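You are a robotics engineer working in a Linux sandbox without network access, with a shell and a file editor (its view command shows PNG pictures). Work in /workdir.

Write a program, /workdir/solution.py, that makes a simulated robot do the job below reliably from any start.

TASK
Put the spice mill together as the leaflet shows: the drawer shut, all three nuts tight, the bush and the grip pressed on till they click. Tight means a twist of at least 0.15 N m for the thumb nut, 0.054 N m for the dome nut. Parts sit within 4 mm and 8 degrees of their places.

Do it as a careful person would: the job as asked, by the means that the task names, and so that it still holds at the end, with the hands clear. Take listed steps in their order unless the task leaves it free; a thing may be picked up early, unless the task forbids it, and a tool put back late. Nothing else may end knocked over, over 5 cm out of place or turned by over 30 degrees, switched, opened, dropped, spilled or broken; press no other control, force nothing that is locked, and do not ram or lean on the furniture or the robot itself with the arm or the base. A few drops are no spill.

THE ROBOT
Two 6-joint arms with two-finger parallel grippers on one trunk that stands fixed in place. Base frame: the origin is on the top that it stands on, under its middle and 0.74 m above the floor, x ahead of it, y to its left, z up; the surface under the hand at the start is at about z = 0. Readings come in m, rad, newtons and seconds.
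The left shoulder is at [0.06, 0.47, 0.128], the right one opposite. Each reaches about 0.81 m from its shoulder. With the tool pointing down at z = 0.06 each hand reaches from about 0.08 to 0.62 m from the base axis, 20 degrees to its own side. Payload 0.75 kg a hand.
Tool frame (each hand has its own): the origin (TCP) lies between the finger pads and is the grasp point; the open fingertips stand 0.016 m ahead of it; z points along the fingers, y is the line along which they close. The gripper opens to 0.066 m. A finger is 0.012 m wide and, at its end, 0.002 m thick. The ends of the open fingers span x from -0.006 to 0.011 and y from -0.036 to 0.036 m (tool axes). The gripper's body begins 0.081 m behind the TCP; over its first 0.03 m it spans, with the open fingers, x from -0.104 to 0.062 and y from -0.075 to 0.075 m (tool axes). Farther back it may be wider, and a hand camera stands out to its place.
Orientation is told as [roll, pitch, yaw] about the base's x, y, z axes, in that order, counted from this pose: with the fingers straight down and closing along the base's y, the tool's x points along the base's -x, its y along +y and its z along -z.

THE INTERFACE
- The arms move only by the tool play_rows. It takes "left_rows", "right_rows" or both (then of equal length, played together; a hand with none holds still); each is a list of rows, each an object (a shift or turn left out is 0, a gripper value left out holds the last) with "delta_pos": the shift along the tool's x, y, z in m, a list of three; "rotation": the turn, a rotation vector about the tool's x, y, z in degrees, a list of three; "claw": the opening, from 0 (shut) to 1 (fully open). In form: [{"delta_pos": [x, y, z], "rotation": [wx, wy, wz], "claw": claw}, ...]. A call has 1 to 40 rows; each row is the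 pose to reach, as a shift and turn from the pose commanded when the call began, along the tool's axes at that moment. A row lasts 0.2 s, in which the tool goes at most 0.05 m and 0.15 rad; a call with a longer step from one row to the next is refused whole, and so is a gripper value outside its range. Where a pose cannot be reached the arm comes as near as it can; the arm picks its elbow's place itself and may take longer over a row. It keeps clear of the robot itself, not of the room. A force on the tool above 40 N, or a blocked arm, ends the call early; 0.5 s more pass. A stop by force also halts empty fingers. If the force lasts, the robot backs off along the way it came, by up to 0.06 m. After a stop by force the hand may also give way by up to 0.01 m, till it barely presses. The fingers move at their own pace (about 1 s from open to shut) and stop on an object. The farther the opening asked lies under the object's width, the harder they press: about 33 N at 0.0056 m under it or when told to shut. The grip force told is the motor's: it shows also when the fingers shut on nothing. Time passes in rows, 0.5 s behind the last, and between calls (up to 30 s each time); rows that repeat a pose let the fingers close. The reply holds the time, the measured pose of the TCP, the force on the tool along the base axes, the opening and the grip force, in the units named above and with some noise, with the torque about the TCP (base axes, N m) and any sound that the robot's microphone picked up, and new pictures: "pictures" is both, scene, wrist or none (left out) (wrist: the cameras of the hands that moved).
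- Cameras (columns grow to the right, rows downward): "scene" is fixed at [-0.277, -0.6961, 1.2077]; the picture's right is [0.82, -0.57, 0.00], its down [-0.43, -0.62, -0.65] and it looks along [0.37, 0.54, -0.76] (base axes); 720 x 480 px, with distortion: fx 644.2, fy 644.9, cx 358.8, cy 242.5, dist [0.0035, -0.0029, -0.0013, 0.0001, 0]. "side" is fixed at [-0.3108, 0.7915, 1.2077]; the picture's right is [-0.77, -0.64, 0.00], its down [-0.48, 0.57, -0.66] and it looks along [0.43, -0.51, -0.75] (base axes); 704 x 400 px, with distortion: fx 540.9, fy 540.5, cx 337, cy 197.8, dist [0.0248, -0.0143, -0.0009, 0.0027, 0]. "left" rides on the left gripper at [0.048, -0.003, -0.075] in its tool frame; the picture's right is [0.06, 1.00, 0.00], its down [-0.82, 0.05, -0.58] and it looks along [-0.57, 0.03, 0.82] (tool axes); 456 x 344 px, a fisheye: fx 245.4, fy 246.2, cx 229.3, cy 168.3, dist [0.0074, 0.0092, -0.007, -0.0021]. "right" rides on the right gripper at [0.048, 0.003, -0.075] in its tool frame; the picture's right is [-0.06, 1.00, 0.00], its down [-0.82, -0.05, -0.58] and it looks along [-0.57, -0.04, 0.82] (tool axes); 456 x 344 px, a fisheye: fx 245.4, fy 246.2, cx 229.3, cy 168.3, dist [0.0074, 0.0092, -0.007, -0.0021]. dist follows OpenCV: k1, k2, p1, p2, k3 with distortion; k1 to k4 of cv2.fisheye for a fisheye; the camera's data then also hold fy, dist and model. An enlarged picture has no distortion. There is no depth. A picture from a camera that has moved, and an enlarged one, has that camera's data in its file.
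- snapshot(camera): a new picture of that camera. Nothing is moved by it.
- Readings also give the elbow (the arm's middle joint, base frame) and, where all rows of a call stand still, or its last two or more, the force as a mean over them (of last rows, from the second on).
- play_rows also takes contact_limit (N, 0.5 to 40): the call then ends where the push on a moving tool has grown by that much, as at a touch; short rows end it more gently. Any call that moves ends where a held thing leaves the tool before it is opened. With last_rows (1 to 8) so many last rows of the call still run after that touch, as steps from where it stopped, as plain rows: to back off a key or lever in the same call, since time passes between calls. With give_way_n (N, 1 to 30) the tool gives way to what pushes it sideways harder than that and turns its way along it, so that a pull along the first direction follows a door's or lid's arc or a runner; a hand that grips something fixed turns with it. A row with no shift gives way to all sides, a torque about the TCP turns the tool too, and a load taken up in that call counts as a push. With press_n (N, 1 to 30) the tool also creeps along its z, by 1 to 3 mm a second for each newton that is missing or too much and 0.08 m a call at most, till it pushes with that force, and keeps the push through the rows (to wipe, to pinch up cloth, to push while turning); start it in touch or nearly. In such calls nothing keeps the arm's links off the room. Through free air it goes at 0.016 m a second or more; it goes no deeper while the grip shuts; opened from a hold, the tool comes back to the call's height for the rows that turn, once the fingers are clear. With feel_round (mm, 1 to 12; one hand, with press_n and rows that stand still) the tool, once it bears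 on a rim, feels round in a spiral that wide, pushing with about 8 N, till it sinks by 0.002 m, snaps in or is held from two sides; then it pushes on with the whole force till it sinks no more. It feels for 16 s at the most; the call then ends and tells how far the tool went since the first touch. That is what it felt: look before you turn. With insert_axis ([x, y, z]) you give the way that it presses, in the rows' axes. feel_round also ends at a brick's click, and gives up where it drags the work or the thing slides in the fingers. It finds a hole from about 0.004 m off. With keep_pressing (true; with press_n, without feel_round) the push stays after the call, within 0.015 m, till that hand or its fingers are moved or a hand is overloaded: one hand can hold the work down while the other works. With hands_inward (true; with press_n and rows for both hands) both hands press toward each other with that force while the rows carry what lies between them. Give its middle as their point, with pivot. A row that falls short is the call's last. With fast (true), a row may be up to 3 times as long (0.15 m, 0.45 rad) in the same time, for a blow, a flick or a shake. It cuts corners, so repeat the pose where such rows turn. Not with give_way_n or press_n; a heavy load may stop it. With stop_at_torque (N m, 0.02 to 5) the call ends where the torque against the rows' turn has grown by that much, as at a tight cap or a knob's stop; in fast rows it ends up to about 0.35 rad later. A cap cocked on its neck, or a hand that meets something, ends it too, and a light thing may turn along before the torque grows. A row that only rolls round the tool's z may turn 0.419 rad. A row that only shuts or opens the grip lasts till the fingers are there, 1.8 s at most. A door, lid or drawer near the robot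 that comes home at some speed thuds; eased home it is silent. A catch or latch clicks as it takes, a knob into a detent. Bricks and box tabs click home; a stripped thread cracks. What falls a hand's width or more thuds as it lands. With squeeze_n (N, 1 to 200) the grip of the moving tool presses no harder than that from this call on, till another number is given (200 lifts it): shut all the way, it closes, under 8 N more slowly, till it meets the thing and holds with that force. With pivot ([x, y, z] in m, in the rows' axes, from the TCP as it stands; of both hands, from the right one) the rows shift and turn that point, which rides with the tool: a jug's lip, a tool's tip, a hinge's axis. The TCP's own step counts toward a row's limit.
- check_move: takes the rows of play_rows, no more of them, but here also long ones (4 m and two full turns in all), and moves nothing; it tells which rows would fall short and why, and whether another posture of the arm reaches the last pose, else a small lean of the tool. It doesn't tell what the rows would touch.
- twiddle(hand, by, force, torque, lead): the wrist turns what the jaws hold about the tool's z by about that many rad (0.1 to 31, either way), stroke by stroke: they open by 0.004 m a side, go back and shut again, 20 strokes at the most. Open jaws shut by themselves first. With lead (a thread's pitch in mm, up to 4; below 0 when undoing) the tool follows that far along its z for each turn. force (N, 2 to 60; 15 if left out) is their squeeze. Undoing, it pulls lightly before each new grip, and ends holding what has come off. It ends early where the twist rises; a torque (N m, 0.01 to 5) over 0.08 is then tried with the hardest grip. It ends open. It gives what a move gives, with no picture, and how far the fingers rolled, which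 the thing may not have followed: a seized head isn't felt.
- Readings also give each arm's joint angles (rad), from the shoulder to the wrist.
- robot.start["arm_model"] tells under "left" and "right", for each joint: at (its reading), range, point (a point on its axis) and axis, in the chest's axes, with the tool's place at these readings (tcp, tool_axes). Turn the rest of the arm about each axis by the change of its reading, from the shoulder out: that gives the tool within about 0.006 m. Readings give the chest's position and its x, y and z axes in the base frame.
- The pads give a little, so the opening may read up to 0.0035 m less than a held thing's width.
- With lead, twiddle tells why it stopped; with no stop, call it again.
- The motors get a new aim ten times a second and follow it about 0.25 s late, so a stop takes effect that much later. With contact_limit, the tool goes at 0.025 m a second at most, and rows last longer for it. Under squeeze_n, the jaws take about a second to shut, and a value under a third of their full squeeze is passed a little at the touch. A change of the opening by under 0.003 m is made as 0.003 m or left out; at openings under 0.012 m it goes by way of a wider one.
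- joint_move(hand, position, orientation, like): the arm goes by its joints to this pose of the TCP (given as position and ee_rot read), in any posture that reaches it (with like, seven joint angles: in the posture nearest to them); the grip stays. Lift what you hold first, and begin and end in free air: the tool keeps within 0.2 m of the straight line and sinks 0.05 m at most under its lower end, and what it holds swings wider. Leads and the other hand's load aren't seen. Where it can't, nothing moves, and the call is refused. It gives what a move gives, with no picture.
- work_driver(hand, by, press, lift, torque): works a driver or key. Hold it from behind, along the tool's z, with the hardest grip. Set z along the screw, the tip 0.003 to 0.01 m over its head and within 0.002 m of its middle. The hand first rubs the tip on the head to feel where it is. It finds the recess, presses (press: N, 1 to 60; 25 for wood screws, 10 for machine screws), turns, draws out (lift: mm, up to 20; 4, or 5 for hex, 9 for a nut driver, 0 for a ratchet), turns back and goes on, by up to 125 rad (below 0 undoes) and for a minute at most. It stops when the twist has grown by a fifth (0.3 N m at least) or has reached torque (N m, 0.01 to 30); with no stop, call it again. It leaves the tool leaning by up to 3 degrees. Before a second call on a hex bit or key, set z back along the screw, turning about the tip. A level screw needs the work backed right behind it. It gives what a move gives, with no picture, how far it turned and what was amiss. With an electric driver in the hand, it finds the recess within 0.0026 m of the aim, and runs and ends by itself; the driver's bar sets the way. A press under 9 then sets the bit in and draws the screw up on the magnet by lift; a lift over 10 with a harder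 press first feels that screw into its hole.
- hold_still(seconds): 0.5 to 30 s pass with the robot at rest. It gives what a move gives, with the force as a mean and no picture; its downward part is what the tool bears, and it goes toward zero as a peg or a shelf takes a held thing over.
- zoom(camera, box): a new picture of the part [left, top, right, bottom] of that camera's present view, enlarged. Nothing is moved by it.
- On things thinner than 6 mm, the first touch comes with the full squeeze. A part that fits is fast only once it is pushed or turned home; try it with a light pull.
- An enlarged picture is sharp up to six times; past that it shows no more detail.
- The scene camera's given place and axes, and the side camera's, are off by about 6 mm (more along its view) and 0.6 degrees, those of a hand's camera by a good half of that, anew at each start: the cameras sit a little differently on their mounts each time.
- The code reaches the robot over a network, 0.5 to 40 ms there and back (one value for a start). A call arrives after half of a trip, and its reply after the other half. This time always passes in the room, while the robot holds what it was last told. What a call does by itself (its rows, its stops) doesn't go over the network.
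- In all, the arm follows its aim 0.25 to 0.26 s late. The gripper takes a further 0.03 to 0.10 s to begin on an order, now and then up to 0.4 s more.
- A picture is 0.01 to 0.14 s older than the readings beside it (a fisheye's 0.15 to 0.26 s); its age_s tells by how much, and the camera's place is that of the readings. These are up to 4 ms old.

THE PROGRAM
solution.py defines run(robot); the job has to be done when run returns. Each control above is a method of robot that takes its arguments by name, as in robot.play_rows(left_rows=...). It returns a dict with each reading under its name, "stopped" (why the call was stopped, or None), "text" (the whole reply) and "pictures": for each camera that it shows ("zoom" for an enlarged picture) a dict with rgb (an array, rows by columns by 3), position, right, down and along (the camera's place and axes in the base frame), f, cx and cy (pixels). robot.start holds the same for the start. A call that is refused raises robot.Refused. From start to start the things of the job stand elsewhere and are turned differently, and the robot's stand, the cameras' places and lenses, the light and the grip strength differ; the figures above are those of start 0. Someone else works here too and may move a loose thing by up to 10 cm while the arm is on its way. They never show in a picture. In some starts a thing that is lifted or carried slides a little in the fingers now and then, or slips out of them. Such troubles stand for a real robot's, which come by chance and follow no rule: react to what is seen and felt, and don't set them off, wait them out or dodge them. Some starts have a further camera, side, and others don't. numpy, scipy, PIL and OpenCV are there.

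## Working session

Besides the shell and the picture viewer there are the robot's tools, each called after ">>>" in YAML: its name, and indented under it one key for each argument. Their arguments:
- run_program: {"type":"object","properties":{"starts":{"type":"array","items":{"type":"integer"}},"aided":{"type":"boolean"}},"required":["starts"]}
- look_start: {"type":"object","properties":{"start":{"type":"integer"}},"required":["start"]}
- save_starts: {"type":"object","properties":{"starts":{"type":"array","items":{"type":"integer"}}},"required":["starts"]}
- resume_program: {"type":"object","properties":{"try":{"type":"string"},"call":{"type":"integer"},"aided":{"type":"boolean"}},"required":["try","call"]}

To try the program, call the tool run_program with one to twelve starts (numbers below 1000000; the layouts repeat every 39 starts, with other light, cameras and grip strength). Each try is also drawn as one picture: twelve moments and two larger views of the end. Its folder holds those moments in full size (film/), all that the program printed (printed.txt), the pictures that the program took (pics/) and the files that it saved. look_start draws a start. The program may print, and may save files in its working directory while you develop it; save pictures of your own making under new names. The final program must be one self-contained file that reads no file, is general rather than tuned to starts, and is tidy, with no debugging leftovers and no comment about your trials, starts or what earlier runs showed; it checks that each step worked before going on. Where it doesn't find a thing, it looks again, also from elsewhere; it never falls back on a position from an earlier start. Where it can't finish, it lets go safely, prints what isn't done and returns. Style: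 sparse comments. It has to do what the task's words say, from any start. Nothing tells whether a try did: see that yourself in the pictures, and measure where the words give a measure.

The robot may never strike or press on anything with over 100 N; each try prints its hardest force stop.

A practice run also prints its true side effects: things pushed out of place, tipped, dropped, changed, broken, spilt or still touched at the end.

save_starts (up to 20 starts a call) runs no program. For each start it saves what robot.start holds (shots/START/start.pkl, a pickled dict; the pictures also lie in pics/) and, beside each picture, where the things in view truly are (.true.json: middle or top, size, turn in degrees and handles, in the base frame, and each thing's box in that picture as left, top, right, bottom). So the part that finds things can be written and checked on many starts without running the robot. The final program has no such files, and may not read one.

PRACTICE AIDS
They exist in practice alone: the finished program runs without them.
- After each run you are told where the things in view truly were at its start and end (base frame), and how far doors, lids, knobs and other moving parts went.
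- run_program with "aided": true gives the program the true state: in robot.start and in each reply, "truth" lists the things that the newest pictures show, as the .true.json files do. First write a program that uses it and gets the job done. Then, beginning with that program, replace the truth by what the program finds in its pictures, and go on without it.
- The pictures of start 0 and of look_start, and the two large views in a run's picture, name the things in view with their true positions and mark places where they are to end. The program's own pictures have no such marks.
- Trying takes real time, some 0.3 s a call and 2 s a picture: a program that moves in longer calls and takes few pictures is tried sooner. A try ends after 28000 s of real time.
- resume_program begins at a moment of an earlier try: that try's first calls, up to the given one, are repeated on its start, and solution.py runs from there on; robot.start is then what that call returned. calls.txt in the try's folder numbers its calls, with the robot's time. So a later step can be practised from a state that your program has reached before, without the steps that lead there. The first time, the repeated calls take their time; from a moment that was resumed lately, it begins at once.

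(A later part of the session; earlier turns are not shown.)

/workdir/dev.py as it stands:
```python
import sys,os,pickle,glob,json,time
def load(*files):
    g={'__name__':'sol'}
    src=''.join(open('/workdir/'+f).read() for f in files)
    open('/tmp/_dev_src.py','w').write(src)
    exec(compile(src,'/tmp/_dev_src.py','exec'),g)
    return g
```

```bash
cd /workdir && cat src/room.py src/parts.py src/scene.py
```

```text
# ---------------------------------------------------------------- clearance

def finger_points():
    rows = []
    for z in (16, 10, 3, -5, -14, -23, -32, -42, -54, -67, -80):
        t = min(1.2, (16 - z) / 56)
        half, inner, outer = 5.5 + 15 * t, 0.6 + 4 * t, min(2 + 20 * t, 23)
        rows += [(2.3 * max(0, 1 - t) + x, y, z) for x in np.linspace(-half, half, 3 if t < 0.5 else 5) for y in (inner, outer)]
    return np.array(rows) * MM


FINGER = finger_points()
PALM = np.array([(x, y, -96, 16) for x in (-9, 9) for y in range(-60, 61, 20)]
                + [(50, 0, -84, 15), (32, 0, -96, 10), (-86, 0, -116, 31), (-45, 0, -130, 20)]
                + [(0, 0, z, 40) for z in (-135, -170, -200)]) * MM


def hand_balls(opening):
    """The hand as rows of x, y, z and radius in the tool's frame."""
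    F = as_balls(FINGER + [0, opening / 2, 0])
    return np.vstack([F, F * [1, -1, 1, 1], PALM])


class Block:
    """An obstacle: a box, or a cylinder along its z where no y is given (mm)."""

    def __init__(self, x, y, z, at=(0, 0), T=np.eye(4)):
        self.round = y is None
        x, y = ((-x, x), (-x, x)) if self.round else (x, y)
        spans = np.array([x, y, z], float) * MM
        self.half = (spans[:, 1] - spans[:, 0]) / 2
        self.T = T @ pose(None, spans.mean(1) + np.r_[at, 0] * MM)

    def placed(self, T):
        other = Block.__new__(Block)
        other.round, other.half, other.T = self.round, self.half, T @ self.T
        return other

    def distance(self, P):
        L = np.abs((P - self.T[:3, 3]) @ self.T[:3, :3])
        d = np.c_[np.hypot(L[:, 0], L[:, 1]), L[:, 2]] - self.half[1:] if self.round else L - self.half
        return np.linalg.norm(np.maximum(d, 0), axis=1) + np.minimum(d.max(1), 0)

    def hides(self, eye, P, margin):
        """Which of the points lie behind the block, seen from the eye."""
        near, far = 0, 1
        for R in (self.T[:3, :3] @ rz(a * DEG) for a in ((0, 30, 60) if self.round else (0,))):
            t = (np.multiply.outer([[-1], [1]], self.half + margin) - (eye - self.T[:3, 3]) @ R) / ((P - eye) @ R + 1e-12)
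            near, far = np.maximum(near, t.min(0).max(1)), np.minimum(far, t.max(0).min(1))
        return near < far

    def points(self):
        x, y, z = (np.linspace(-h, h, math.ceil(h / 0.008) + 1) for h in self.half)
        a = np.arange(12) * math.pi / 6
        flat = np.c_[np.cos(a), np.sin(a)] * x[-1] if self.round else itertools.product(x, y)
        return apply(self.T, [(*p, h) for p in flat for h in z])


def as_balls(P):
    return np.c_[P, np.zeros(len(P))]


def clearance(balls, blocks, enough=0.04):
    """The least gap between balls and blocks, as far as it is under enough."""
    P, r = balls[:, :3], balls[:, 3]
    apart = np.linalg.norm(P - np.array([b.T[:3, 3] for b in blocks])[:, None], axis=2) - r
    apart -= np.linalg.norm([b.half for b in blocks], axis=1)[:, None]
    least = enough
    for i in np.flatnonzero(apart.min(1) < enough):
        near = apart[i] < least
        if near.any():
            least = min(least, (blocks[i].distance(P[near]) - r[near]).min())
    return least


def bar(a, b, radius):
    axis = unit(b - a)
    turn = rz(bearing(axis)) @ ry(math.acos(np.clip(axis[2], -1, 1)))
    return Block(radius, None, (-radius / 2, norm(b - a) / MM + radius / 2), T=pose(turn, a))


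def arm_balls(arm, q, hand):
    T, elbow, wrist, _ = links(arm.side, q)
    T, (elbow, wrist) = arm.base @ T, apply(arm.base, [elbow, wrist])
    t = np.linspace(0, 1, 7)[:, None]
    return np.vstack([np.c_[apply(T, hand[:, :3]), hand[:, 3]], np.c_[elbow + (wrist - elbow) * t, np.full(7, 0.045)]])


def arm_blocks(arm):
    _, elbow, wrist, _ = links(arm.side, arm.q)
    shoulder, elbow, wrist = apply(arm.base, [SHOULDER[arm.side], elbow, wrist])
    reach = arm.opening * 500 + 24
    hand = [Block((-28, 28), (-reach, reach), (-81, -30)), Block((-16, 18), (12 - reach, reach - 12), (-30, 16)),
            Block((-117, 66), (-31, 31), (-148, -68)), Block((-26, 26), (-76, 76), (-112, -80)), Block(42, None, (-240, -110))]
    return [bar(shoulder, elbow, 70), bar(elbow, wrist, 48)] + [b.placed(arm.T) for b in hand]


TABLE = Block((-2000, 2000), (-2000, 2000), (-500, 0))
FIXTURES = [Block(54, None, (0, 80)), Block(36, None, (0, 700), T=pose(ry(-20 * DEG))),
            *(Block(r, None, z, 1000 * p[:2]) for p in SHOULDER.values() for r, z in ((108, (0, 22)), (62, (0, 170))))]


def route(arm, goal, blocks, hand, margin=0.02):
    """Postures that take the arm to the goal, clear of the blocks."""
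    start = arm.q
    gap = lambda q: clearance(arm_balls(arm, q, hand), blocks, margin)
    ends = [(arm.at(q)[:3, 3], gap(q) - 0.002) for q in (start, goal)]
    length = lambda a, b: np.abs(a - b) @ [0.5, 0.5, 0.4, 0.15, 0.2, 0.1]

    def free(a, b):
        for t in np.linspace(0, 1, math.ceil(length(a, b) / 0.02) + 2)[1:-1]:
            q = a + (b - a) * t
            p = arm.at(q)[:3, 3]
            if gap(q) < min(margin, *(least + 0.2 * norm(p - end) for end, least in ends)):
                return False
        return True

    if free(start, goal):
        return [goal]
    chance = np.random.default_rng(0)
    raised = [arm.solve(shift(z=h) @ arm.at(q)) for q in (start, goal) for h in (0.03, 0.07, 0.13)]
    mixed = [start + (goal - start) * chance.random() + chance.normal(0, [0.2, 0.35, 0.3, 0.15, 0.3, 0.15]) for _ in range(150)]
    vias = [q for q in raised + mixed if q is not None and np.all(q > LOW) and np.all(q < HIGH) and gap(q) >= margin]
    vias.sort(key=lambda q: length(start, q) + length(q, goal))
    outs, ins = [], []
    for via in vias:
        out, back = free(start, via), free(via, goal)
        if out and back:
            return [via, goal]
        pairs = [(via, b) for b in ins[:8]] if out else [(a, via) for a in outs[:8]] if back else []
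        for a, b in pairs:
            if free(a, b):
                return [a, b, goal]
        (outs if out else ins if back else []).append(via)
    raise Trouble('no free way for the %s arm' % arm.side)


# ---------------------------------------------------------------- the parts

POSTS = (62, -62)
LENGTH = 0.137
ACROSS = (85, -85, 95, -95, 110, -110, 125, -125, 140, -140)
FRAME = [box((-58, 58), (-79, 79), (76, 88)), tube(23.1, 28, 88, 94.5)]
FRAME += [Lathe([(0, 88), (6.85, 88), (6.85, 132.3), (2.7, 132.3), (2.7, 150.4), (1.7, 151.4), (0, 151.4)], (0, y, 0), soft=(4, 5)) for y in POSTS]
FRAME += [box((-49.7, 46), (s * 30.9, s * 57.2), (12, 76)) for s in (1, -1)]
FRAME += [Lathe([(0, 12), (4, 12), (4, 14.4), (0, 14.4)], (x, y, 0), soft=(2,)) for x in (48.5, -54.2) for y in (72, -72)]
PLINTH = [box((-67, 61), (-84, 84), (0, 12))]
FRAME_BLOCKS = [Block((-67, 61), (-84, 84), (0, 14)), Block((-51, 47), (-58, 58), (0, 88)), Block((-58, 58), (-79, 79), (76, 88)),
                Block(28, None, (88, 94.5))] + [Block(r, None, (88, z), (0, y)) for y in POSTS for r, z in ((7, 132.3), (3, 151.4))]


def turns(n):
    return [pose(rz(2 * math.pi * i / n)) for i in range(n)]


def pinch(point, R, depth):
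    """The tool's pose that has the point (mm) so deep between the fingertips."""
    return pose(R, np.array(point) * MM - R @ (PAD - depth * MM * EZ))


def astride(point, floor, best, azimuth=0, leans=(0, 5, 10, 15, 20, 25, 30, 40)):
    """Grasps from above with the fingertips just over the floor, each with a cost."""
    return [(pinch(point, attitude(azimuth * DEG, lean * DEG), (point[2] - floor - 5.2 * abs(math.sin(lean * DEG))) / math.cos(lean * DEG)),
             abs(lean - best) / 10) for lean in leans]


def coaxial(height, floor):
    """Grasps of a nut in which the wrist's axis runs through its middle."""
    return [(G @ shift(PAD[0]), 4 * cost) for G, cost in astride((0, 0, height), floor, 0, leans=(0, 3, 5, 7, 9, 12))]


def crosswise(heights, depths, best, leans=(-70, -60, -50, -40, -30, 40, 50, 60, 70, 80)):
    """Grasps of a part that lies on its side; the leans are those of the tool once the part is upright."""
    return [(pinch((0, 0, z), attitude(0, lean * DEG), depth), abs((lean if best < 90 else abs(lean)) - best) / 15 + i / 2 + j / 2)
            for lean in leans for i, z in enumerate(heights) for j, depth in enumerate(depths)]


def lying(tilt, middle, height):
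    return shift(z=height * MM) @ pose(ry(tilt * DEG)) @ shift(z=-middle * MM)


class Kind:
    """A sort of part. Its grasps suit its seat; those in also serve only to move it on the table."""

    def __init__(self, name, shape, blocks, width, grasps, also=(), rest=np.eye(4), round=True):
        self.name, self.shape, self.blocks, self.width, self.grasps = name, shape, blocks, width * MM, grasps
        self.holds = [*grasps, *also]
        self.rest, self.round = rest, round
        self.points = np.vstack([b.points() for b in blocks])
        self.middle = (self.points.min(0) + self.points.max(0)) / 2
        self.radius = np.linalg.norm(self.points - self.middle, axis=1).max()


def turned(name, profile, width, grasps, soft=(), **more):
    r, z = np.max(profile, 0)
    more.setdefault('blocks', [Block(r, None, (0, z))])
    return Kind(name, [Lathe(profile, soft=soft)], width=width, grasps=grasps, **more)


DRAWER = Kind(
    'drawer',
    [box((-7.3, 0), (-31.7, 31.7), (0.3, 41.7)), box((82, 86), (-25.7, 25.7), (0, 34)), box((0, 84), (-25.7, 25.7), (0, 3)),
     Lathe([(0, 0), (5.1, 0), (5.1, 8.4), (10.5, 11.4), (10.5, 19.6), (9, 21.1), (0, 21.1)], (-7.3, 0, 22.2), ry(-90 * DEG), soft=(4, 5))]
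    + [Hull([(x, s * y, z) for x, y in ((0, 29.6), (77, 29.6), (86, 26.9), (86, 25.7), (0, 25.7)) for z in (0, 36.2)]) for s in (1, -1)],
    [Block((-8, 0), (-32, 32), (0, 42)), Block((0, 86), (-29.6, 29.6), (0, 36.2)), Block((-28.5, -8), (-10.5, 10.5), (12, 33))],
    20, astride((-23, 0, 22.2), 10, 10, leans=range(-15, 41, 5)), round=False)
SPINDLE = turned(
    'spindle', [(0, 0), (2.2, 0), (3.5, 1.8), (3.5, 21), (14.8, 21), (6.9, 43.1), (4.95, 43.1), (4.95, 115), (4.2, 115), (4.2, 127),
                (3.1, 127), (3.1, 136), (2.1, 137), (0, 137)], 9.6, crosswise((90, 105, 75), (5, 3), -50), soft=(2, 7, 8, 11),
    blocks=[Block(3.5, None, (0, 21)), Block(14.8, None, (21, 28)), Block(11, None, (28, 43)), Block(5, None, (43, 137))],
    rest=lying(96, 68.5, 10.6), also=crosswise((60, 80), (4,), 90, ACROSS))
RING = turned('ring', [(16.9, 0), (23, 0), (23, 18.8), (16.9, 18.8)], 45, astride((0, 0, 14.5), 8.5, 25))
HOPPER = turned(
    'hopper', [(23.9, 0), (26.2, 0), (26.2, 14.1), (39.3, 35.2), (36.65, 35.2), (23.9, 14)], 2.5,
    [(pinch((-34.1, 0, 29), attitude(0, 32 * DEG, s * 90 * DEG) @ ry(a * DEG), 8), abs(a) / 20) for s in (1, -1) for a in (0, -20, 20)],
    blocks=[Block(26.2, None, (0, 15)), Block(33, None, (15, 26)), Block(39.3, None, (26, 35.3))])
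BRIDGE = Kind(
    'bridge',
    [tube(7.76, 13.9, 0, 10.8)] + [s for k in (1, -1) for s in (tube(3.74, 11, 0, 8.9, (k * 62, 0, 0)), box((k * 12, k * 53.6), (-7.5, 7.5), (0, 8.85)))],
    [Block((-62, 62), (-7.5, 7.5), (0, 9)), Block(13.9, None, (0, 11)), Block(11, None, (0, 9), (62, 0)), Block(11, None, (0, 9), (-62, 0))],
    15, astride((-26, 0, 6), 1.5, 20) + [(G, cost + 3) for G, cost in astride((30, 0, 6), 1.5, 0, leans=(0, -10))], round=False)
THUMB_NUT = turned('thumb nut', [(3.4, 0), (7, 0), (7, 4.8), (13.4, 4.8), (13.4, 14), (3.4, 14)], 26.5, coaxial(9.5, 4.5),
                   also=astride((0, 0, 9.5), 4, 15, leans=(15, 25, 40)))
BUSH = turned('bush', [(5.3, 0), (7.5, 0), (7.5, 7.7), (12.55, 7.7), (12.55, 16.6), (5.3, 16.6)], 24.5, astride((0, 0, 13), 8.5, 10))
SPACER = turned('spacer', [(5.6, 0), (10, 0), (10, 11), (6.6, 11), (5.6, 9.8)], 19.5, astride((0, 0, 7), 1.5, 10))
COLLAR = turned('collar', [(5.65, 0), (20, 0), (20, 8.6), (6.65, 8.6), (5.65, 7.4)], 39, astride((0, 0, 5.5), 1.5, 10))
CRANK = Kind(
    'crank',
    [Lathe([(0, 0), (11.95, 0), (11.95, 11.3), (0, 11.3)]), box((-3.8, 3.8), (-3.8, 3.8), (11.2, 11.32)), box((10, 73), (-5.6, 5.6), (0, 7.95)),
     Lathe([(0, 0), (9.95, 0), (9.95, 8), (3, 8), (3, 23), (2, 24), (0, 24)], (80.3, 0, 0), soft=(4,))],
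    [Block(12, None, (0, 11.3)), Block((0, 80), (-5.6, 5.6), (0, 8)), Block(10, None, (0, 8), (80.3, 0)), Block(3, None, (0, 24), (80.3, 0))],
    23, astride((0, 0, 7), 2.5, 10, leans=(-20, -10, 0, 5, 10, 15, 20, 30)), round=False)
DOME_NUT = turned('dome nut', [(0, 0), (10.8, 0), (10.8, 12), (9, 12), (9, 14.2), (6.6, 17.5), (0, 19)], 21.5, coaxial(7.5, 2),
                  soft=(4, 5), also=astride((0, 0, 7.5), 2, 15, leans=(15, 25, 40)))
GRIP = turned('grip', [(2.8, 0), (11, 0), (12.3, 13.3), (14.2, 26.2), (11.3, 33.4), (0, 33.4), (0, 15), (2.8, 15)], 27.6,
              crosswise((24,), (7, 4), -50), soft=(2, 3), rest=lying(84.5, 17, 11.8), also=crosswise((24,), (6,), 90, ACROSS))
WOOD = Kind('spindle block', [box((-35, 35), (-35, 35), (0, 22))], [Block((-35, 35), (-35, 35), (0, 22))], 70, [], round=False)
KINDS = [DRAWER, SPINDLE, RING, HOPPER, BRIDGE, THUMB_NUT, BUSH, SPACER, COLLAR, CRANK, DOME_NUT, GRIP, WOOD]


class Part:
    def __init__(self, kind, T):
        self.kind, self.T = kind, T
        self.fitted = False

    @property
    def middle(self):
        return apply(self.T, self.kind.middle)

    def blocks(self):
        return [b.placed(self.T) for b in self.kind.blocks]


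# ---------------------------------------------------------------- seeing

HEART = np.array([0, 0, 0.07])
BACK = Block((0, 200), (-350, 350), (0, 300), T=shift(0.14) @ pose(ry(26 * DEG)))


def post(arm, heading, reach, height, lean=0.0):
    """A posture by the hand's bearing from its own shoulder, counted toward the other arm (degrees)."""
    a = heading * DEG * SIGN[arm.side]
    place = [*(SHOULDER[arm.side][:2] + reach * np.array([math.cos(a), math.sin(a)])), height]
    return ik(arm.side, pose(attitude(a, lean * DEG), place))


def fit(view, shape, T, others, mm, deg, R, reach=0):
    """Fits a pose known to within mm and deg along the axes in which R is its attitude."""
    start = T
    if reach:
        start = pose(T[:3, :3], coarse(view, shape, T, others, reach * MM * view.f[0] / norm(T[:3, 3]))[0][:3, 3])
    return refine(view, shape, start, (T, info(np.array(mm), np.array(deg), R)), others, (10, 6, 4, 3))


def flats(view, T):
    """For each degree of turn, how clearly the upper edges of the spindle's square show round the pose T."""
    eye, scores = unit(inv(T)[:2, 3]), np.zeros(90)
    out, along = np.meshgrid(np.arange(2.6, 4.7, 0.1), np.arange(-3, 3.1, 0.25), indexing='ij')
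    P = np.c_[out.ravel(), along.ravel(), np.zeros(out.size)] * MM
    for a in range(360):
        R = rz(a * DEG)
        profile = view.sample(view.log, view.pixels(apply(T, P @ R.T))).reshape(*out.shape, 3).mean(1)
        scores[a % 90] += (np.diff(profile, axis=0)**2).sum() * np.clip((R[:2, 0] @ eye - 0.2) / 0.3, 0, 1)
    return scores / scores.mean()


def seek_frame(view, T0, others):
    """The mill's frame in a picture, from a guess that may be some centimetres and degrees off."""
    shape, up = FRAME + PLINTH, T0[:3, 2]
    for reach in (140, 50):
        tries = [coarse(view, shape, pose(rz(a), (0, 0, dz)) @ T0, others, reach)
                 for dz in (-0.025, 0, 0.025) for a in np.arange(-2, 3) * 0.06]
        T = max(tries, key=lambda t: t[1])[0]
        seen, guessed = apply(T, HEART), apply(T0, HEART)
        T0 = shift(*seen * (guessed @ up) / (seen @ up) - guessed) @ T0
    for size, scale in ((1, 3), (1, 3), (0.5, 2), (0.5, 2)):
        C = shift(*apply(T, HEART))
        moves = [np.zeros(6)] + [s * size * d for d in np.diag([0, 0, 0.015, 0.07, 0.07, 0.035])[2:] for s in (1, -1)]
        T = max((coarse(view, shape, moved(C, d) @ inv(C) @ T, others, 16, scale) for d in moves), key=lambda t: t[1])[0]
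    return refine(view, FRAME, T, (T0, info(30, 6)), others, (8, 6, 4, 3, 2))


class Scene:
    """What is known of the room. Once the mill is found, its frame is the room's."""

    def __init__(self, robot):
        self.arms = [Arm(robot, side) for side in ('left', 'right')]
        self.origin = np.eye(4)
        self.parts, self.fixed, self.square, self.lost_near = [], list(FIXTURES), np.zeros(90), None

    def other(self, arm):
        return self.arms[arm is self.arms[0]]

    def obstacles(self, skip=()):
        return self.fixed + [b for p in self.parts if p not in skip for b in p.blocks()]

    def blocks(self, arm):
        return self.obstacles([arm.held]) + arm_blocks(self.other(arm))

    def bodies(self, arm, point, skip=None):
        """All that can hide something near the point from the arm's camera."""
        C = inv(arm.camera)
        near = [p for p in self.parts if p is not skip and norm((apply(self.place(p), p.kind.middle) - point)[:2]) < 0.2]
        return [arm.hand(), (FRAME + PLINTH, C)] + [(p.kind.shape, C @ self.place(p)) for p in near]

    def place(self, part):
        return next((arm.T @ inv(arm.grasp) for arm in self.arms if arm.held is part), part.T)

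    def travel(self, arm, q, **options):
        hand = hand_balls(max(arm.opening, options.get('claw', 0)))
        if arm.held:
            hand = np.vstack([hand, as_balls(apply(inv(arm.grasp), arm.held.kind.points))])
        for _ in range(3):
            if arm.go(route(arm, q, self.blocks(arm) + [TABLE], hand), rest=2, **options):
                return
        raise Trouble('the %s arm was stopped: %s' % (arm.side, arm.stopped))

    def free(self, arm, q):
        return clearance(arm_balls(arm, q, hand_balls(OPEN)), self.obstacles() + [TABLE]) > 0.03

    def park(self, arm):
        q = post(arm, 0, 0.2, 0.27)
        if np.abs(arm.q - q).max() > 0.1:
            self.travel(arm, q)

    def dark_patch(self, arm):
        """Where on the table the arm's picture shows the most dark wood."""
        x, y = np.meshgrid(np.arange(0.1, 0.6, 0.01), np.arange(-0.45, 0.45, 0.01))
        P = np.c_[x.ravel(), y.ravel(), np.full(x.size, 0.06)]
        px = arm.wide.pixels(apply(inv(arm.camera), P))
        colour = arm.wide.sample(arm.wide.log, px)
        colour -= np.median(arm.wide.log[:100, 100:-100], (0, 1))
        dark = (colour[:, 1] < -0.35) & (colour[:, 0] - colour[:, 1] > 0.08) & arm.wide.inside(px)
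        mass = cv2.GaussianBlur(dark.reshape(x.shape).astype(np.float32), (0, 0), 4)
        return mass.max(), P[mass.argmax()] * [1, 1, 0]

    def find_mill(self):
        for heading in (60, 35, 80):
            found = []
            for arm in self.arms:
                self.travel(arm, post(arm, heading, 0.22, 0.28, 18))
                arm.see_fingers(arm.snapshot())
                mass, spot = self.dark_patch(arm)
                found.append((mass / norm(spot - SHOULDER[arm.side]), spot, arm))
            for _, spot, arm in sorted(found, key=lambda f: -f[0]):
                q = arm.solve(arm.gaze(spot + HEART, arm.heading(spot), 45 * DEG, 0.33))
                if q is None:
                    continue
                self.travel(arm, q)
                T, _, score = seek_frame(arm.zoom([spot + HEART], 0.15), inv(arm.camera) @ shift(*spot), [arm.hand()])
                if score > 0.22:
                    W = arm.camera @ T
                    return pose(rz(bearing(W[:3, 0])), W[:3, 3] * [1, 1, 0])
        raise Trouble('the mill was not found')

    def calibrate(self, arm):
        """Looks at the mill from several sides to learn the arm's true geometry."""
        shots = []
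        for swing, slant, distance, roll in ((0, 45, 0.32, 0), (-25, 45, 0.3, 17), (25, 45, 0.3, -17), (0, 65, 0.33, 0), (0, 28, 0.28, 0),
                                             (-12, 35, 0.26, -30), (12, 58, 0.26, 30), (0, 55, 0.38, 0), (-15, 60, 0.38, 0)):
            q = arm.solve(arm.gaze(HEART, arm.heading(HEART) + swing * DEG, slant * DEG, distance, roll * DEG))
            if q is None or not self.free(arm, q):
                continue
            self.travel(arm, q)
            if len(arm.mounts) < 4:
                arm.see_fingers(arm.snapshot())
            view = arm.zoom([HEART], 0.135)
            T, H, score = seek_frame(view, inv(arm.camera), [arm.hand()])
            if score > 0.22:
                shots.append((arm.read, view))
                arm.sights.append((arm.read, T, root(H, 0.25, 0.1)))
                arm.calibrate(self.origin)
            if len(shots) == 6:
                break
        if len(shots) < 3:
            raise Trouble('the %s camera does not see the mill well enough' % arm.side)
        arm.sights = []
        for read, view in shots:
            T = inv(arm.at(read + arm.zero) @ arm.mount)
            T, H, _ = refine(view, FRAME, T, (T, info(20, 4)), [arm.hand()], (6, 4, 3, 2))
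            arm.sights.append((read, T, root(H, 0.25, 0.1)))
        arm.calibrate(self.origin)

    def anchor(self, origin):
        self.origin = origin
        self.fixed = [b.placed(origin) for b in FIXTURES] + FRAME_BLOCKS + [BACK]

    def settle_in(self):
        for arm in self.arms:
            arm.hold()
        self.anchor(inv(self.find_mill()))
        for arm in self.arms:
            arm.base = self.origin
        for arm in self.arms:
            self.park(self.other(arm))
            self.calibrate(arm)
        left, right = (apply(arm.base, SHOULDER[arm.side]) for arm in self.arms)
        self.anchor(pose(rz(bearing(left - right) - math.pi / 2), (left + right) * [0.5, 0.5, 0]) @ shift(-SHOULDER['left'][0]))
        self.park(self.arms[1])

    def sight_frame(self, arm, point):
        """The correction that the mill's frame, seen round this point, asks for."""
        T0 = inv(arm.camera)
        hand, _, *parts = self.bodies(arm, point)
        T, _, score = fit(arm.zoom([point], 0.09), FRAME, T0, [hand, *parts], (0.7, 0.7, 0.3), (0.1, 0.1, 0.3), np.eye(3))
        return arm.camera @ T if score > 0.27 else np.eye(4)

    def sight_spindle(self, arm, spindle, play):
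        """Finds how the spindle leans, its tip being within play (mm) of where it was."""
        C, others = inv(arm.camera), self.bodies(arm, HEART, spindle)
        view = arm.zoom(apply(spindle.T, [(0, 0, 0.1), (0, 0, LENGTH)]), (play + 10) * MM)
        grid = np.arange(-(play // 4), play // 4 + 1) * 4
        leans = [moved(spindle.T, np.r_[0, 0, 0, x, y, 0] * MM / LENGTH) for x in grid for y in grid if math.hypot(x, y) <= play]
        leans.sort(key=lambda T: -coarse(view, SPINDLE.shape, C @ T, others, 6)[1])
        prior = C @ spindle.T, info(np.array([0.5, 0.5, 0.3]), np.array([play / 3, play / 3, 1]))
        T, _, score = max((refine(view, SPINDLE.shape, C @ T, prior, others, (10, 6, 4, 3)) for T in leans[:3]), key=lambda r: r[2])
        if score > 0.12:
            spindle.T = arm.camera @ T
        return view
```

```bash
cd /workdir && cat src/find.py exp/dev.py
```

```text
# ---------------------------------------------------------------- finding things

SHEET = 51, 93
GRID = np.indices(SHEET).reshape(2, -1).T - [2, 46]
CELLS = np.c_[GRID * 0.015, np.full(len(GRID), 0.008)]
HANDY = (GRID % 2 == 0).all(1) & (np.abs(CELLS[:, 0] - 0.27) < 0.19) & (np.abs(CELLS[:, 1]) < 0.46)
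FAR = 0.62
LEAFLET = Block((-3, 120), (-212, 212), (0, 300), T=pose(ry(26 * DEG)))
# Colours as brightness, redness and yellowness, in logarithms, against those of the table.
TINT = np.array([[1 / 3, 1 / 3, 1 / 3], [1, -1, 0], [0.5, 0.5, -1]], np.float32)
SHADE = np.array([1, -0.15, -0.2])
TINTS = {DRAWER: (-0.45, 0.16, 0.23), SPINDLE: (-0.2, -0.05, -0.2), RING: (-0.84, 0.05, -0.03), HOPPER: (-0.46, 0.2, 0.83),
         BRIDGE: (-0.49, -0.47, -0.2), THUMB_NUT: (-0.47, 0.14, 0.81), BUSH: (0.29, -0.13, -0.32), SPACER: (-1.09, -0.03, -0.22),
         COLLAR: (-0.14, -0.08, -0.22), CRANK: (-0.49, -0.47, -0.2), DOME_NUT: (-0.14, -0.02, -0.1), GRIP: (-0.41, 0.36, 0.43),
         WOOD: (0.02, 0.03, 0.09)}


def edge_energy(view):
    mix = np.array([[0.45, 0.45, 0.45], [1.8, -1.8, 0], [0.9, 0.9, -1.8]], np.float32)
    im = cv2.GaussianBlur(view.log @ mix.T, (0, 0), 0.7)
    return np.sqrt(sum((cv2.Sobel(im, -1, *d, scale=0.125)**2).sum(2) for d in ((1, 0), (0, 1))))


def eroded(mask, size):
    return cv2.erode(mask.astype(np.uint8), np.ones((size, size))) > 0


def unhidden(eye, P, ok, blocks, margin):
    ok = ok.copy()
    for block in blocks:
        ok[ok] = ~block.hides(eye, P[ok], margin)
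    return ok


def on_table(kind, p, yaw):
    return pose(rz(yaw), (p[0], p[1], 0)) @ shift(*-apply(kind.rest, kind.middle)[:2]) @ kind.rest


def woody(tint):
    """The colours against the table's, and how far each is from the table's, lit or shaded."""
    likely = (np.abs(tint[:, 1] - 0.19) < 0.17) & (np.abs(tint[:, 2] - 0.43) < 0.25) & (tint[:, 0] > 4.3)
    tint = tint - (np.median(tint[likely], 0) if likely.any() else 0)
    return tint, np.linalg.norm((tint - np.clip(tint[:, :1], -0.8, 0.2) * SHADE) / [0.35, 0.1, 0.13], axis=1)


class Study:
    """Finds out what an enlarged picture shows on the table; the others are the bodies already known in it."""

    def __init__(self, view, camera, others):
        self.view, self.camera, self.others = view, camera, others
        self.shape = view.h // 3, view.w // 3
        px = np.indices(self.shape)[::-1].reshape(2, -1).T * 3 + 1.0
        self.rays = view.rays(px)
        self.depth = first_hit(others, 0 * self.rays, self.rays)
        self.tint, self.off_wood = woody(view.sample(view.log, px) @ TINT.T)

    def image(self, values):
        return values.reshape(self.shape).astype(np.float32)

    def like(self, kind):
        off = np.linalg.norm((self.tint - TINTS[kind]) / [0.35, 0.1, 0.13], axis=1)
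        return (off < 2.5) & ((off < self.off_wood + 0.3) | (kind is WOOD))

    def judge(self, kind, T):
        """Fits a pose; tells how well shape and colour agree with it, and how much of the part shows."""
        loose = kind.rest[2, 2] < 0.9
        tilt = 5 if loose else 0.2
        F, _, edges = fit(self.view, kind.shape, inv(self.camera) @ T, self.others, (10, 10, 2 if loose else 0.3), (tilt, tilt, 10), T[:3, :3])
        depth = first_hit([(kind.shape, F)], 0 * self.rays, self.rays)
        inside = depth < self.depth
        away = cv2.distanceTransform(self.image(np.isinf(depth)).astype(np.uint8), cv2.DIST_L2, 3).ravel() * 3 * norm(F[:3, 3]) / self.view.f[0]
        around = (away > 0.002) & (away < 0.007) & np.isinf(self.depth)
        if inside.sum() < 20 or around.sum() < 20:
            return 0.0, T, 0.0
        colour = norm((np.median(self.tint[inside], 0) - TINTS[kind]) / [0.2, 0.06, 0.1])
        filled, apart = self.like(kind)[inside].mean(), (self.off_wood[around] < 1.3).mean()
        X = apply(F, kind.points)
        far = np.linalg.norm(X, axis=1)
        shown = self.view.inside(self.view.pixels(X)) & (first_hit(self.others, 0 * X, X / far[:, None]) > far)
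        if kind is WOOD:
            hole = np.linalg.norm(np.cross(self.rays, apply(F, (0, 0, 0.022))), axis=1) < 0.003
            edges *= np.clip(-3 * self.tint[hole, 0].sum() / max(hole.sum(), 1), 0, 1)
        return edges * min(1, filled + 0.3) * apart**2 / (1 + (colour / 5)**4), self.camera @ F, shown.mean()

    def propose(self, kind, middle, reach):
        """The likeliest poses of such a part within reach of the middle."""
        view, C, eye = self.view, inv(self.camera), self.camera[:3, 3]
        pixel, height = norm(eye - middle) / view.f[0], apply(kind.rest, kind.middle)[2]
        like = self.like(kind) & np.isinf(self.depth)
        if like.sum() * (3 * pixel)**2 < 0.003 * kind.radius:
            return []
        n = 2 * round(0.0007 / pixel) + 3
        gate = np.clip(3 * cv2.blur(self.image(like), (n, n)), 0, 1)

        def slide(p, yaw, reach, cell):
            T, score = coarse(view, kind.shape, C @ on_table(kind, p, yaw), (), reach / pixel, max(2, round(cell / pixel)), gate)
            ray = apply(self.camera @ T, kind.middle) - eye
            return score, eye + ray * (height - eye[2]) / ray[2], yaw

        def polish(p, yaw):
            return max((slide(p, yaw + d * step, 0.008, 0.0012) for d in (-0.5, -0.25, 0, 0.25, 0.5)), key=first)

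        step, cell = 0.008 / kind.radius, min(0.003, 0.1 * kind.radius)
        if kind.round and kind.rest[2, 2] > 0.9:
            return [on_table(kind, slide(slide(middle, 0, reach, cell)[1], 0, 0.004, 0.001)[1], 0)]
        span = 2 * math.pi / {WOOD: 4, BRIDGE: 2}.get(kind, 1)
        tries = sorted((slide(middle, yaw, reach, cell) for yaw in np.arange(0, span, step)), key=first)[-3:]
        _, p, yaw = max((polish(p, yaw) for _, p, yaw in tries), key=first)
        return [on_table(kind, p, yaw), on_table(kind, *polish(p, yaw + span / 2)[1:])]

    def best(self, middle, reach, least):
        """The part that the picture shows best, if it shows one well."""
        found = [(*self.judge(kind, T), kind) for kind in KINDS for T in self.propose(kind, middle, reach)]
        score, T, shown, kind = max(found, key=lambda f: f[0] * f[3].radius**0.25, default=(0, 0, 0, 0))
        return Part(kind, T) if score > least and shown > 0.7 else None


class Finder(Scene):
    """Keeps a map of the table's cells: which were seen clean, and how often one showed something unknown."""

    def in_sight(self, arm, camera, P):
        """Which points a camera on the open hand would show."""
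        local = apply(inv(camera), P)
        ok = arm.wide.inside(arm.wide.pixels(local), 4)
        rays = local[ok] / np.linalg.norm(local[ok], axis=1)[:, None]
        ok[ok] = np.isinf(first_hit([(fingers(OPEN), inv(arm.mount))], 0 * rays, rays))
        return unhidden(camera[:3, 3], P, ok, self.fixed + [b for p in self.parts if p.fitted for b in p.blocks()], 0.004)

    def find_leaflet(self):
        """The leaflet stands behind the mill; its white margin tells where."""
        poses = np.mgrid[0.15:0.31:0.005, -0.18:0.18:0.01, -0.3:0.3:0.02].reshape(3, -1)
        rim = [(y, 0, 0, 1) for y in np.linspace(-200, 200, 17)] + [(s * 210, z, -s, 0) for s in (1, -1) for z in range(15, 130, 20)]
        rim = np.array(rim) * MM
        score = 0
        for arm in self.arms:
            target = np.array([0.22, 0.0, 0.0])
            gazes = (arm.solve(arm.gaze(target, arm.heading(target), slant * DEG, d)) for slant, d in ((45, 0.5), (50, 0.55), (55, 0.6)))
            q = next((q for q in gazes if q is not None and self.free(arm, q)), None)
            if q is None:
                continue
            self.travel(arm, q)
            view = arm.snapshot()
            white = view.log[..., 2] - view.log[..., 0] + 0.3 * view.log[..., 1]
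            white = np.clip(white - np.median(white[:100, 100:-100]), 0, 0.4)
            sides = []
            for inset in (4, -4):
                y, s = (rim[:, :2] + inset * rim[:, 2:]).T
                x, (px, py, yaw) = s * math.sin(27 * DEG), poses[:, :, None]
                P = np.stack(np.broadcast_arrays(px + x * np.cos(yaw) - y * np.sin(yaw), py + x * np.sin(yaw) + y * np.cos(yaw),
                                                 s * math.cos(27 * DEG)), 2)
                sides.append(view.sample(white, view.pixels(apply(inv(arm.camera), P.reshape(-1, 3))).reshape(len(P), -1, 2)))
            score = score + (sides[0] - sides[1]).mean(1)
            self.park(arm)
        x, y, yaw = poses[:, np.argmax(score)]
        if np.max(score) > 0.06:
            self.fixed[-1] = LEAFLET.placed(pose(rz(yaw), (x, y, 0)))

    def missing(self):
        return [k for k in KINDS if sum(p.kind is k for p in self.parts) < (2 if k is THUMB_NUT else 1)]

    def study(self, arm, points, margin, skip=None):
        return Study(arm.zoom(points, margin), arm.camera, self.bodies(arm, np.mean(points, 0), skip))

    def identify(self, arm, P, least):
        middle = (P.min(0) + P.max(0)) / 2
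        part = self.study(arm, P, 0.03).best(middle, np.linalg.norm(P - middle, axis=1).max() + 0.015, least)
        if part and part.kind not in self.missing():
            stale = [p for p in self.parts if p.kind is part.kind and not p.fitted and norm(p.middle - part.middle) < 0.13]
            if len(stale) != 1:
                return None
            self.parts.remove(stale[0])
        return part

    def table_top(self, arm, view):
        """The point of the table behind each pixel, whether it is in view, and whether the top reaches that far."""
        eye, shape = arm.camera[:3, 3], (view.h, view.w)
        rays = view.rays(np.indices(shape)[::-1].reshape(2, -1).T) @ arm.camera[:3, :3].T
        P = eye + rays * ((0.008 - eye[2]) / np.minimum(rays[:, 2], -0.1))[:, None]
        shown = rays[:, 2] < -0.57
        shown[shown] = self.in_sight(arm, arm.camera, P[shown])
        shown = unhidden(eye, P, shown, arm_blocks(self.other(arm)) + arm_blocks(arm)[:1], 0.005)
        shown = eroded(shown.reshape(shape), 9).ravel()
        wood = shown.copy()
        wood[shown] = woody(view.log.reshape(-1, 3)[shown] @ TINT.T)[1] < 1
        wood = eroded(wood.reshape(shape), 5)
        labels = cv2.connectedComponents(wood.astype(np.uint8))[1].ravel()
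        core = np.all(np.abs(apply(inv(self.origin), P)[:, :2] - [0.33, 0]) < [0.28, 0.55], 1) & wood.ravel()
        top = P[np.isin(labels, labels[core]), :2][::5]
        if len(top) < 100:
            return P, shown, np.zeros(len(P), bool)
        sides = ConvexHull(top).equations
        return P, shown, (P[:, :2] @ sides[:, :2].T + sides[:, 2]).max(1) < -0.008

    def look(self, arm, least):
        """Takes a wide picture and a close one of each unknown thing in it."""
        view = arm.snapshot()
        eye, shape = arm.camera[:3, 3], (view.h, view.w)
        P, shown, top = self.table_top(arm, view)
        free = unhidden(eye, P, shown & top, [b for p in self.parts if not p.fitted for b in p.blocks()], 0.008)
        energy, tried = edge_energy(view), apply(inv(self.origin), P)[:, 0] > FAR
        for _ in range(12):
            heat = cv2.GaussianBlur(energy * free.reshape(shape), (0, 0), 2.5)
            warm = heat.ravel() * ~tried
            if warm.max() < 0.045 or not self.missing():
                break
            labels = cv2.connectedComponents((heat > 0.036).astype(np.uint8))[1].ravel()
            blob = (labels == labels[warm.argmax()]) & (np.linalg.norm(P - P[warm.argmax()], axis=1) < 0.16)
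            part = self.identify(arm, P[blob], least)
            if part:
                self.parts.append(part)
                free = unhidden(eye, P, free, part.blocks(), 0.008)
            else:
                tried |= blob
        px = view.pixels(apply(inv(arm.camera), self.cells))
        at_cells = lambda mask: (view.sample(eroded(mask.reshape(shape), 7).astype(np.uint8), px) > 0) & view.inside(px, 8)
        clean = at_cells(shown & top & (heat.ravel() < 0.045))
        self.clean |= clean
        self.odd += at_cells(shown) & ~clean

    def search(self, where, least=0.15, enough=math.inf):
        """Looks at these cells from one place after another, while a part is missing or enough new cells can be seen."""
        self.clean[where], self.odd[where] = False, 0
        posts = [(arm, post(arm, heading, reach, 0.28, lean)) for arm in self.arms for heading in range(-60, 121, 15)
                 for reach in (0.16, 0.26, 0.36, 0.46) for lean in (0, 20)]
        posts = [(arm, q) for arm, q in posts if q is not None and self.free(arm, q)]
        shown = []
        for arm, q in posts:
            camera = arm.at(q) @ arm.mount
            near = np.linalg.norm(self.cells - camera[:3, 3], axis=1) < 1.45 * camera[2, 3]
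            near[near] = self.in_sight(arm, camera, self.cells[near])
            shown.append(eroded(near.reshape(SHEET), 3).ravel() & where)
        worth, last = np.where(CELLS[:, 0] > FAR, 0.5, 1.0), None
        while posts and (self.missing() or enough < math.inf):
            gains = np.array(shown) @ (worth * ~self.clean * (self.odd < 3)) * [1 if arm is last else 0.6 for arm, _ in posts]
            best = gains.argmax()
            if gains[best] < (3 if set(self.missing()) - {WOOD} else min(enough, 50)):
                break
            last, q = posts.pop(best)
            worth[shown.pop(best)] *= 0.4
            self.park(self.other(last))
            self.travel(last, q, claw=OPEN)
            self.look(last, least)

    def find(self, near=None):
        """Finds what is missing, first round a point and then everywhere."""
        everywhere = np.ones(len(CELLS), bool)
        rounds = [(everywhere, 0.15), (everywhere, 0.1)]
        if near is not None:
            rounds.insert(0, (np.linalg.norm((self.cells - near)[:, :2], axis=1) < 0.15, 0.15))
        for where, least in rounds:
            if set(self.missing()) - {WOOD}:
                self.search(where, least)
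        for kind in set(self.missing()) - {WOOD}:
            raise Trouble('the %s was not found' % kind.name)

    def survey(self):
        self.cells = apply(self.origin, CELLS)
        self.clean, self.odd = np.zeros(len(CELLS), bool), np.zeros(len(CELLS), int)
        self.find_leaflet()
        self.search(np.ones(len(CELLS), bool), enough=60)
        self.find()
        beside = np.abs(apply(inv(self.fixed[-1].T), self.cells)[:, 1]) > 0.24
        unknown = (~self.clean & beside & (CELLS[:, 0] > FAR - 0.02)).reshape(SHEET)
        for band in np.array_split(np.arange(SHEET[1]), 19):
            rows = np.flatnonzero(unknown[:, band].any(1))
            if len(rows):
                corners = CELLS.reshape(*SHEET, 3)[rows[0], band] / MM
                self.fixed.insert(0, Block((corners[0, 0], 900), (corners[0, 1] - 8, corners[-1, 1] + 8), (0, 190), T=self.origin))

    def sight(self, arm, part):
        """Measures a loose part's place anew; tells whether it is there."""
        kind, C = part.kind, inv(arm.camera)
        study = self.study(arm, apply(part.T, kind.points), 0.02, part)
        near = coarse(study.view, kind.shape, C @ part.T, study.others, 0.008 * study.view.f[0] / norm(apply(C, part.middle)))[0]
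        score, T, _ = study.judge(kind, pose(part.T[:3, :3], (arm.camera @ near)[:3, 3]))
        for guess in study.propose(kind, part.middle, 0.03):
            other, U, _ = study.judge(kind, guess)
            if other > 1.15 * score:
                score, T = other / 1.15, U
        say('  sight', kind.name, score, (apply(T, kind.middle) - part.middle) * 1000)
        if score > 0.09:
            part.T = T
        return score > 0.09


@hook(Finder, 'identify')
def _(old, self, arm, P, least):
    p = old(self, arm, P, least)
    say('  blob', P.mean(0)[:2] * 1000, *([p.kind.name, p.middle * 1000] if p else []))
    return p
@hook(Finder, 'look')
def _(old, self, arm, least):
    old(self, arm, least); say('  look', arm.side, [k.name[:3] for k in self.missing()])
@hook(Hands, 'check_hold')
def _(old, self, arm, *a, **k):
    G0 = arm.grasp
    s = old(self, arm, *a, **k)
    say('  hold', s, 'open', arm.opening * 1000, six(offset(inv(G0), inv(arm.grasp))))
    return s
@hook(Hands, 'plan')
def _(old, self, part, *a, **k):
    t = time.process_time(); p = old(self, part, *a, **k)
    w = p[1]; say('  plan', p[0].kind.name, '%.1fs' % (time.process_time() - t), w.arm.side, 'final' if p[2] else 'relay', w.cost, w.start[:2, 3] * 1000, w.goal[:2, 3] * 1000, 'lean', [round(math.degrees(math.acos(min(1, -(T @ w.grasp)[2, 2])))) for T in (w.start, w.goal)])
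    return p
@hook(Hands, 'feed')
def _(old, self, arm, goal, *a, **k):
    n = ROBOT[0].n; d = old(self, arm, goal, *a, **k)
    say('  feed', ROBOT[0].n - n, 'left', d * 1000, six(offset(goal, self.place(arm.held))), 'F', arm.force)
    return d
@hook(Hands, 'enter')
def _(old, self, arm, mouth, *a, **k):
    say('  enter', mouth[:3, 3] * 1000)
    return old(self, arm, mouth, *a, **k)
@hook(Scene, 'sight_frame')
def _(old, self, arm, p):
    T = old(self, arm, p); say('  frame', list(FITS.values())[-1][4], (apply(T, p) - p) * 1000, six(offset(np.eye(4), T))[3:]); return T
@hook(Scene, 'sight_spindle')
def _(old, self, arm, *a):
    s = old(self, arm, *a); say('  tip', list(FITS.values())[-1][4], self.tip * 1000, self.square.argmax(), [t['yaw'] % 90 for t in ROBOT[0].truth if t['name'] == 'grinding spindle']); return s
@hook(Hands, 'release')
def _(old, self, arm, *a, **k):
    part = arm.held; old(self, arm, *a, **k)
    v = arm.zoom([part.middle], 0.07)
    FITS[(v.pic['n'], 0)] = (v.pic, part.kind.shape, inv(arm.camera) @ part.T, self.bodies(arm, part.middle, part), 0, None, None)
    true_of(self, v.pic, part.kind, part.middle); say('       mine', part.middle * 1000)
@hook(Arm, 'roll')
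def _(old, self, *a, **k):
    ok = old(self, *a, **k)
    if 'squeeze_n' in k: say('  roll', ok, self.wound, 'M', self.torque[2], 'F', self.force, 'tip', apply(self.T, PAD * [0, 0, 1]) * 1000, self.opening * 1000)
    return ok
@hook(Job, 'let_go')
def _(old, self):
    old(self); peek(self, self.nut[0], self.nut[1].T, self.nut[1].kind)
@hook(Hands, 'press')
def _(old, self, part, *a):
    ok = old(self, part, *a); peek(self, min(self.arms, key=lambda a: norm(a.T[:2, 3])), part.T, part.kind); return ok
@hook(Arm, 'take')
def _(old, self, reply):
    old(self, reply)
    if getattr(self, 'carrying', None) and reply[self.side + '_gripper_force'] < 8: say('  SLACK', reply[self.side + '_gripper_force'], self.opening * 1000, self.T[:3, 3] * 1000)
def true_of(self, pic, kind, near):
    for t in pic['truth'] or []:
        if TRUE_NAMES.get(t['name'], [0])[0] is kind and norm(apply(inv(self.W), t['centre']) - near) < 0.08:
            say('  TRUE', t['name'], apply(inv(self.W), t['centre']) * 1000, t['yaw'], t['tilt'], t['foot_top_z'], {k: v for k, v in t.items() if k not in ('name', 'centre', 'yaw', 'tilt', 'foot_top_z', 'size', 'box')} or '')
def peek(self, arm, goal, kind):
    v = arm.zoom([goal[:3, 3]])
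    FITS[(v.pic['n'], 0)] = (v.pic, kind.shape, inv(arm.camera) @ goal, [arm.hand()], 0, None, None)
    true_of(self, v.pic, kind, goal[:3, 3])
def run(robot):
    ROBOT[0] = robot = Proxy(robot)
    try:
        if RESUME:
            job = restore(RESUME[0]); begin = int(RESUME[1])
        else:
            job = Job(robot); begin = 0
            job.settle_in()
            m = inv(job.origin)[:3, 3]; job.W = shift(round((m[0] - 0.035) / 0.05) * 0.05 + 0.035, round(m[1] / 0.05) * 0.05)
            say('mill', job.W[:2, 3], six(offset(job.W, inv(job.origin))), [max(a.misfits) for a in job.arms])
            job.survey()
            for p in true_parts(robot.start.get('truth') or [], job.W):
                d = min([norm(p.middle - q.middle) for q in job.parts if q.kind is p.kind] or [1])
                if d > 0.006: say('MISPLACED', p.kind.name, d)
        for i, name in list(enumerate(Job.STEPS))[begin:]:
            checkpoint(job, '%d' % i, name)
            job.attempt(getattr(job, name))
            if name == LAST: break
        for arm in job.arms: job.park(arm)
        checkpoint(job, 'end', 'DONE')
    except Exception:
        say('FAILED', traceback.format_exc()[-700:])
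    dump()
```

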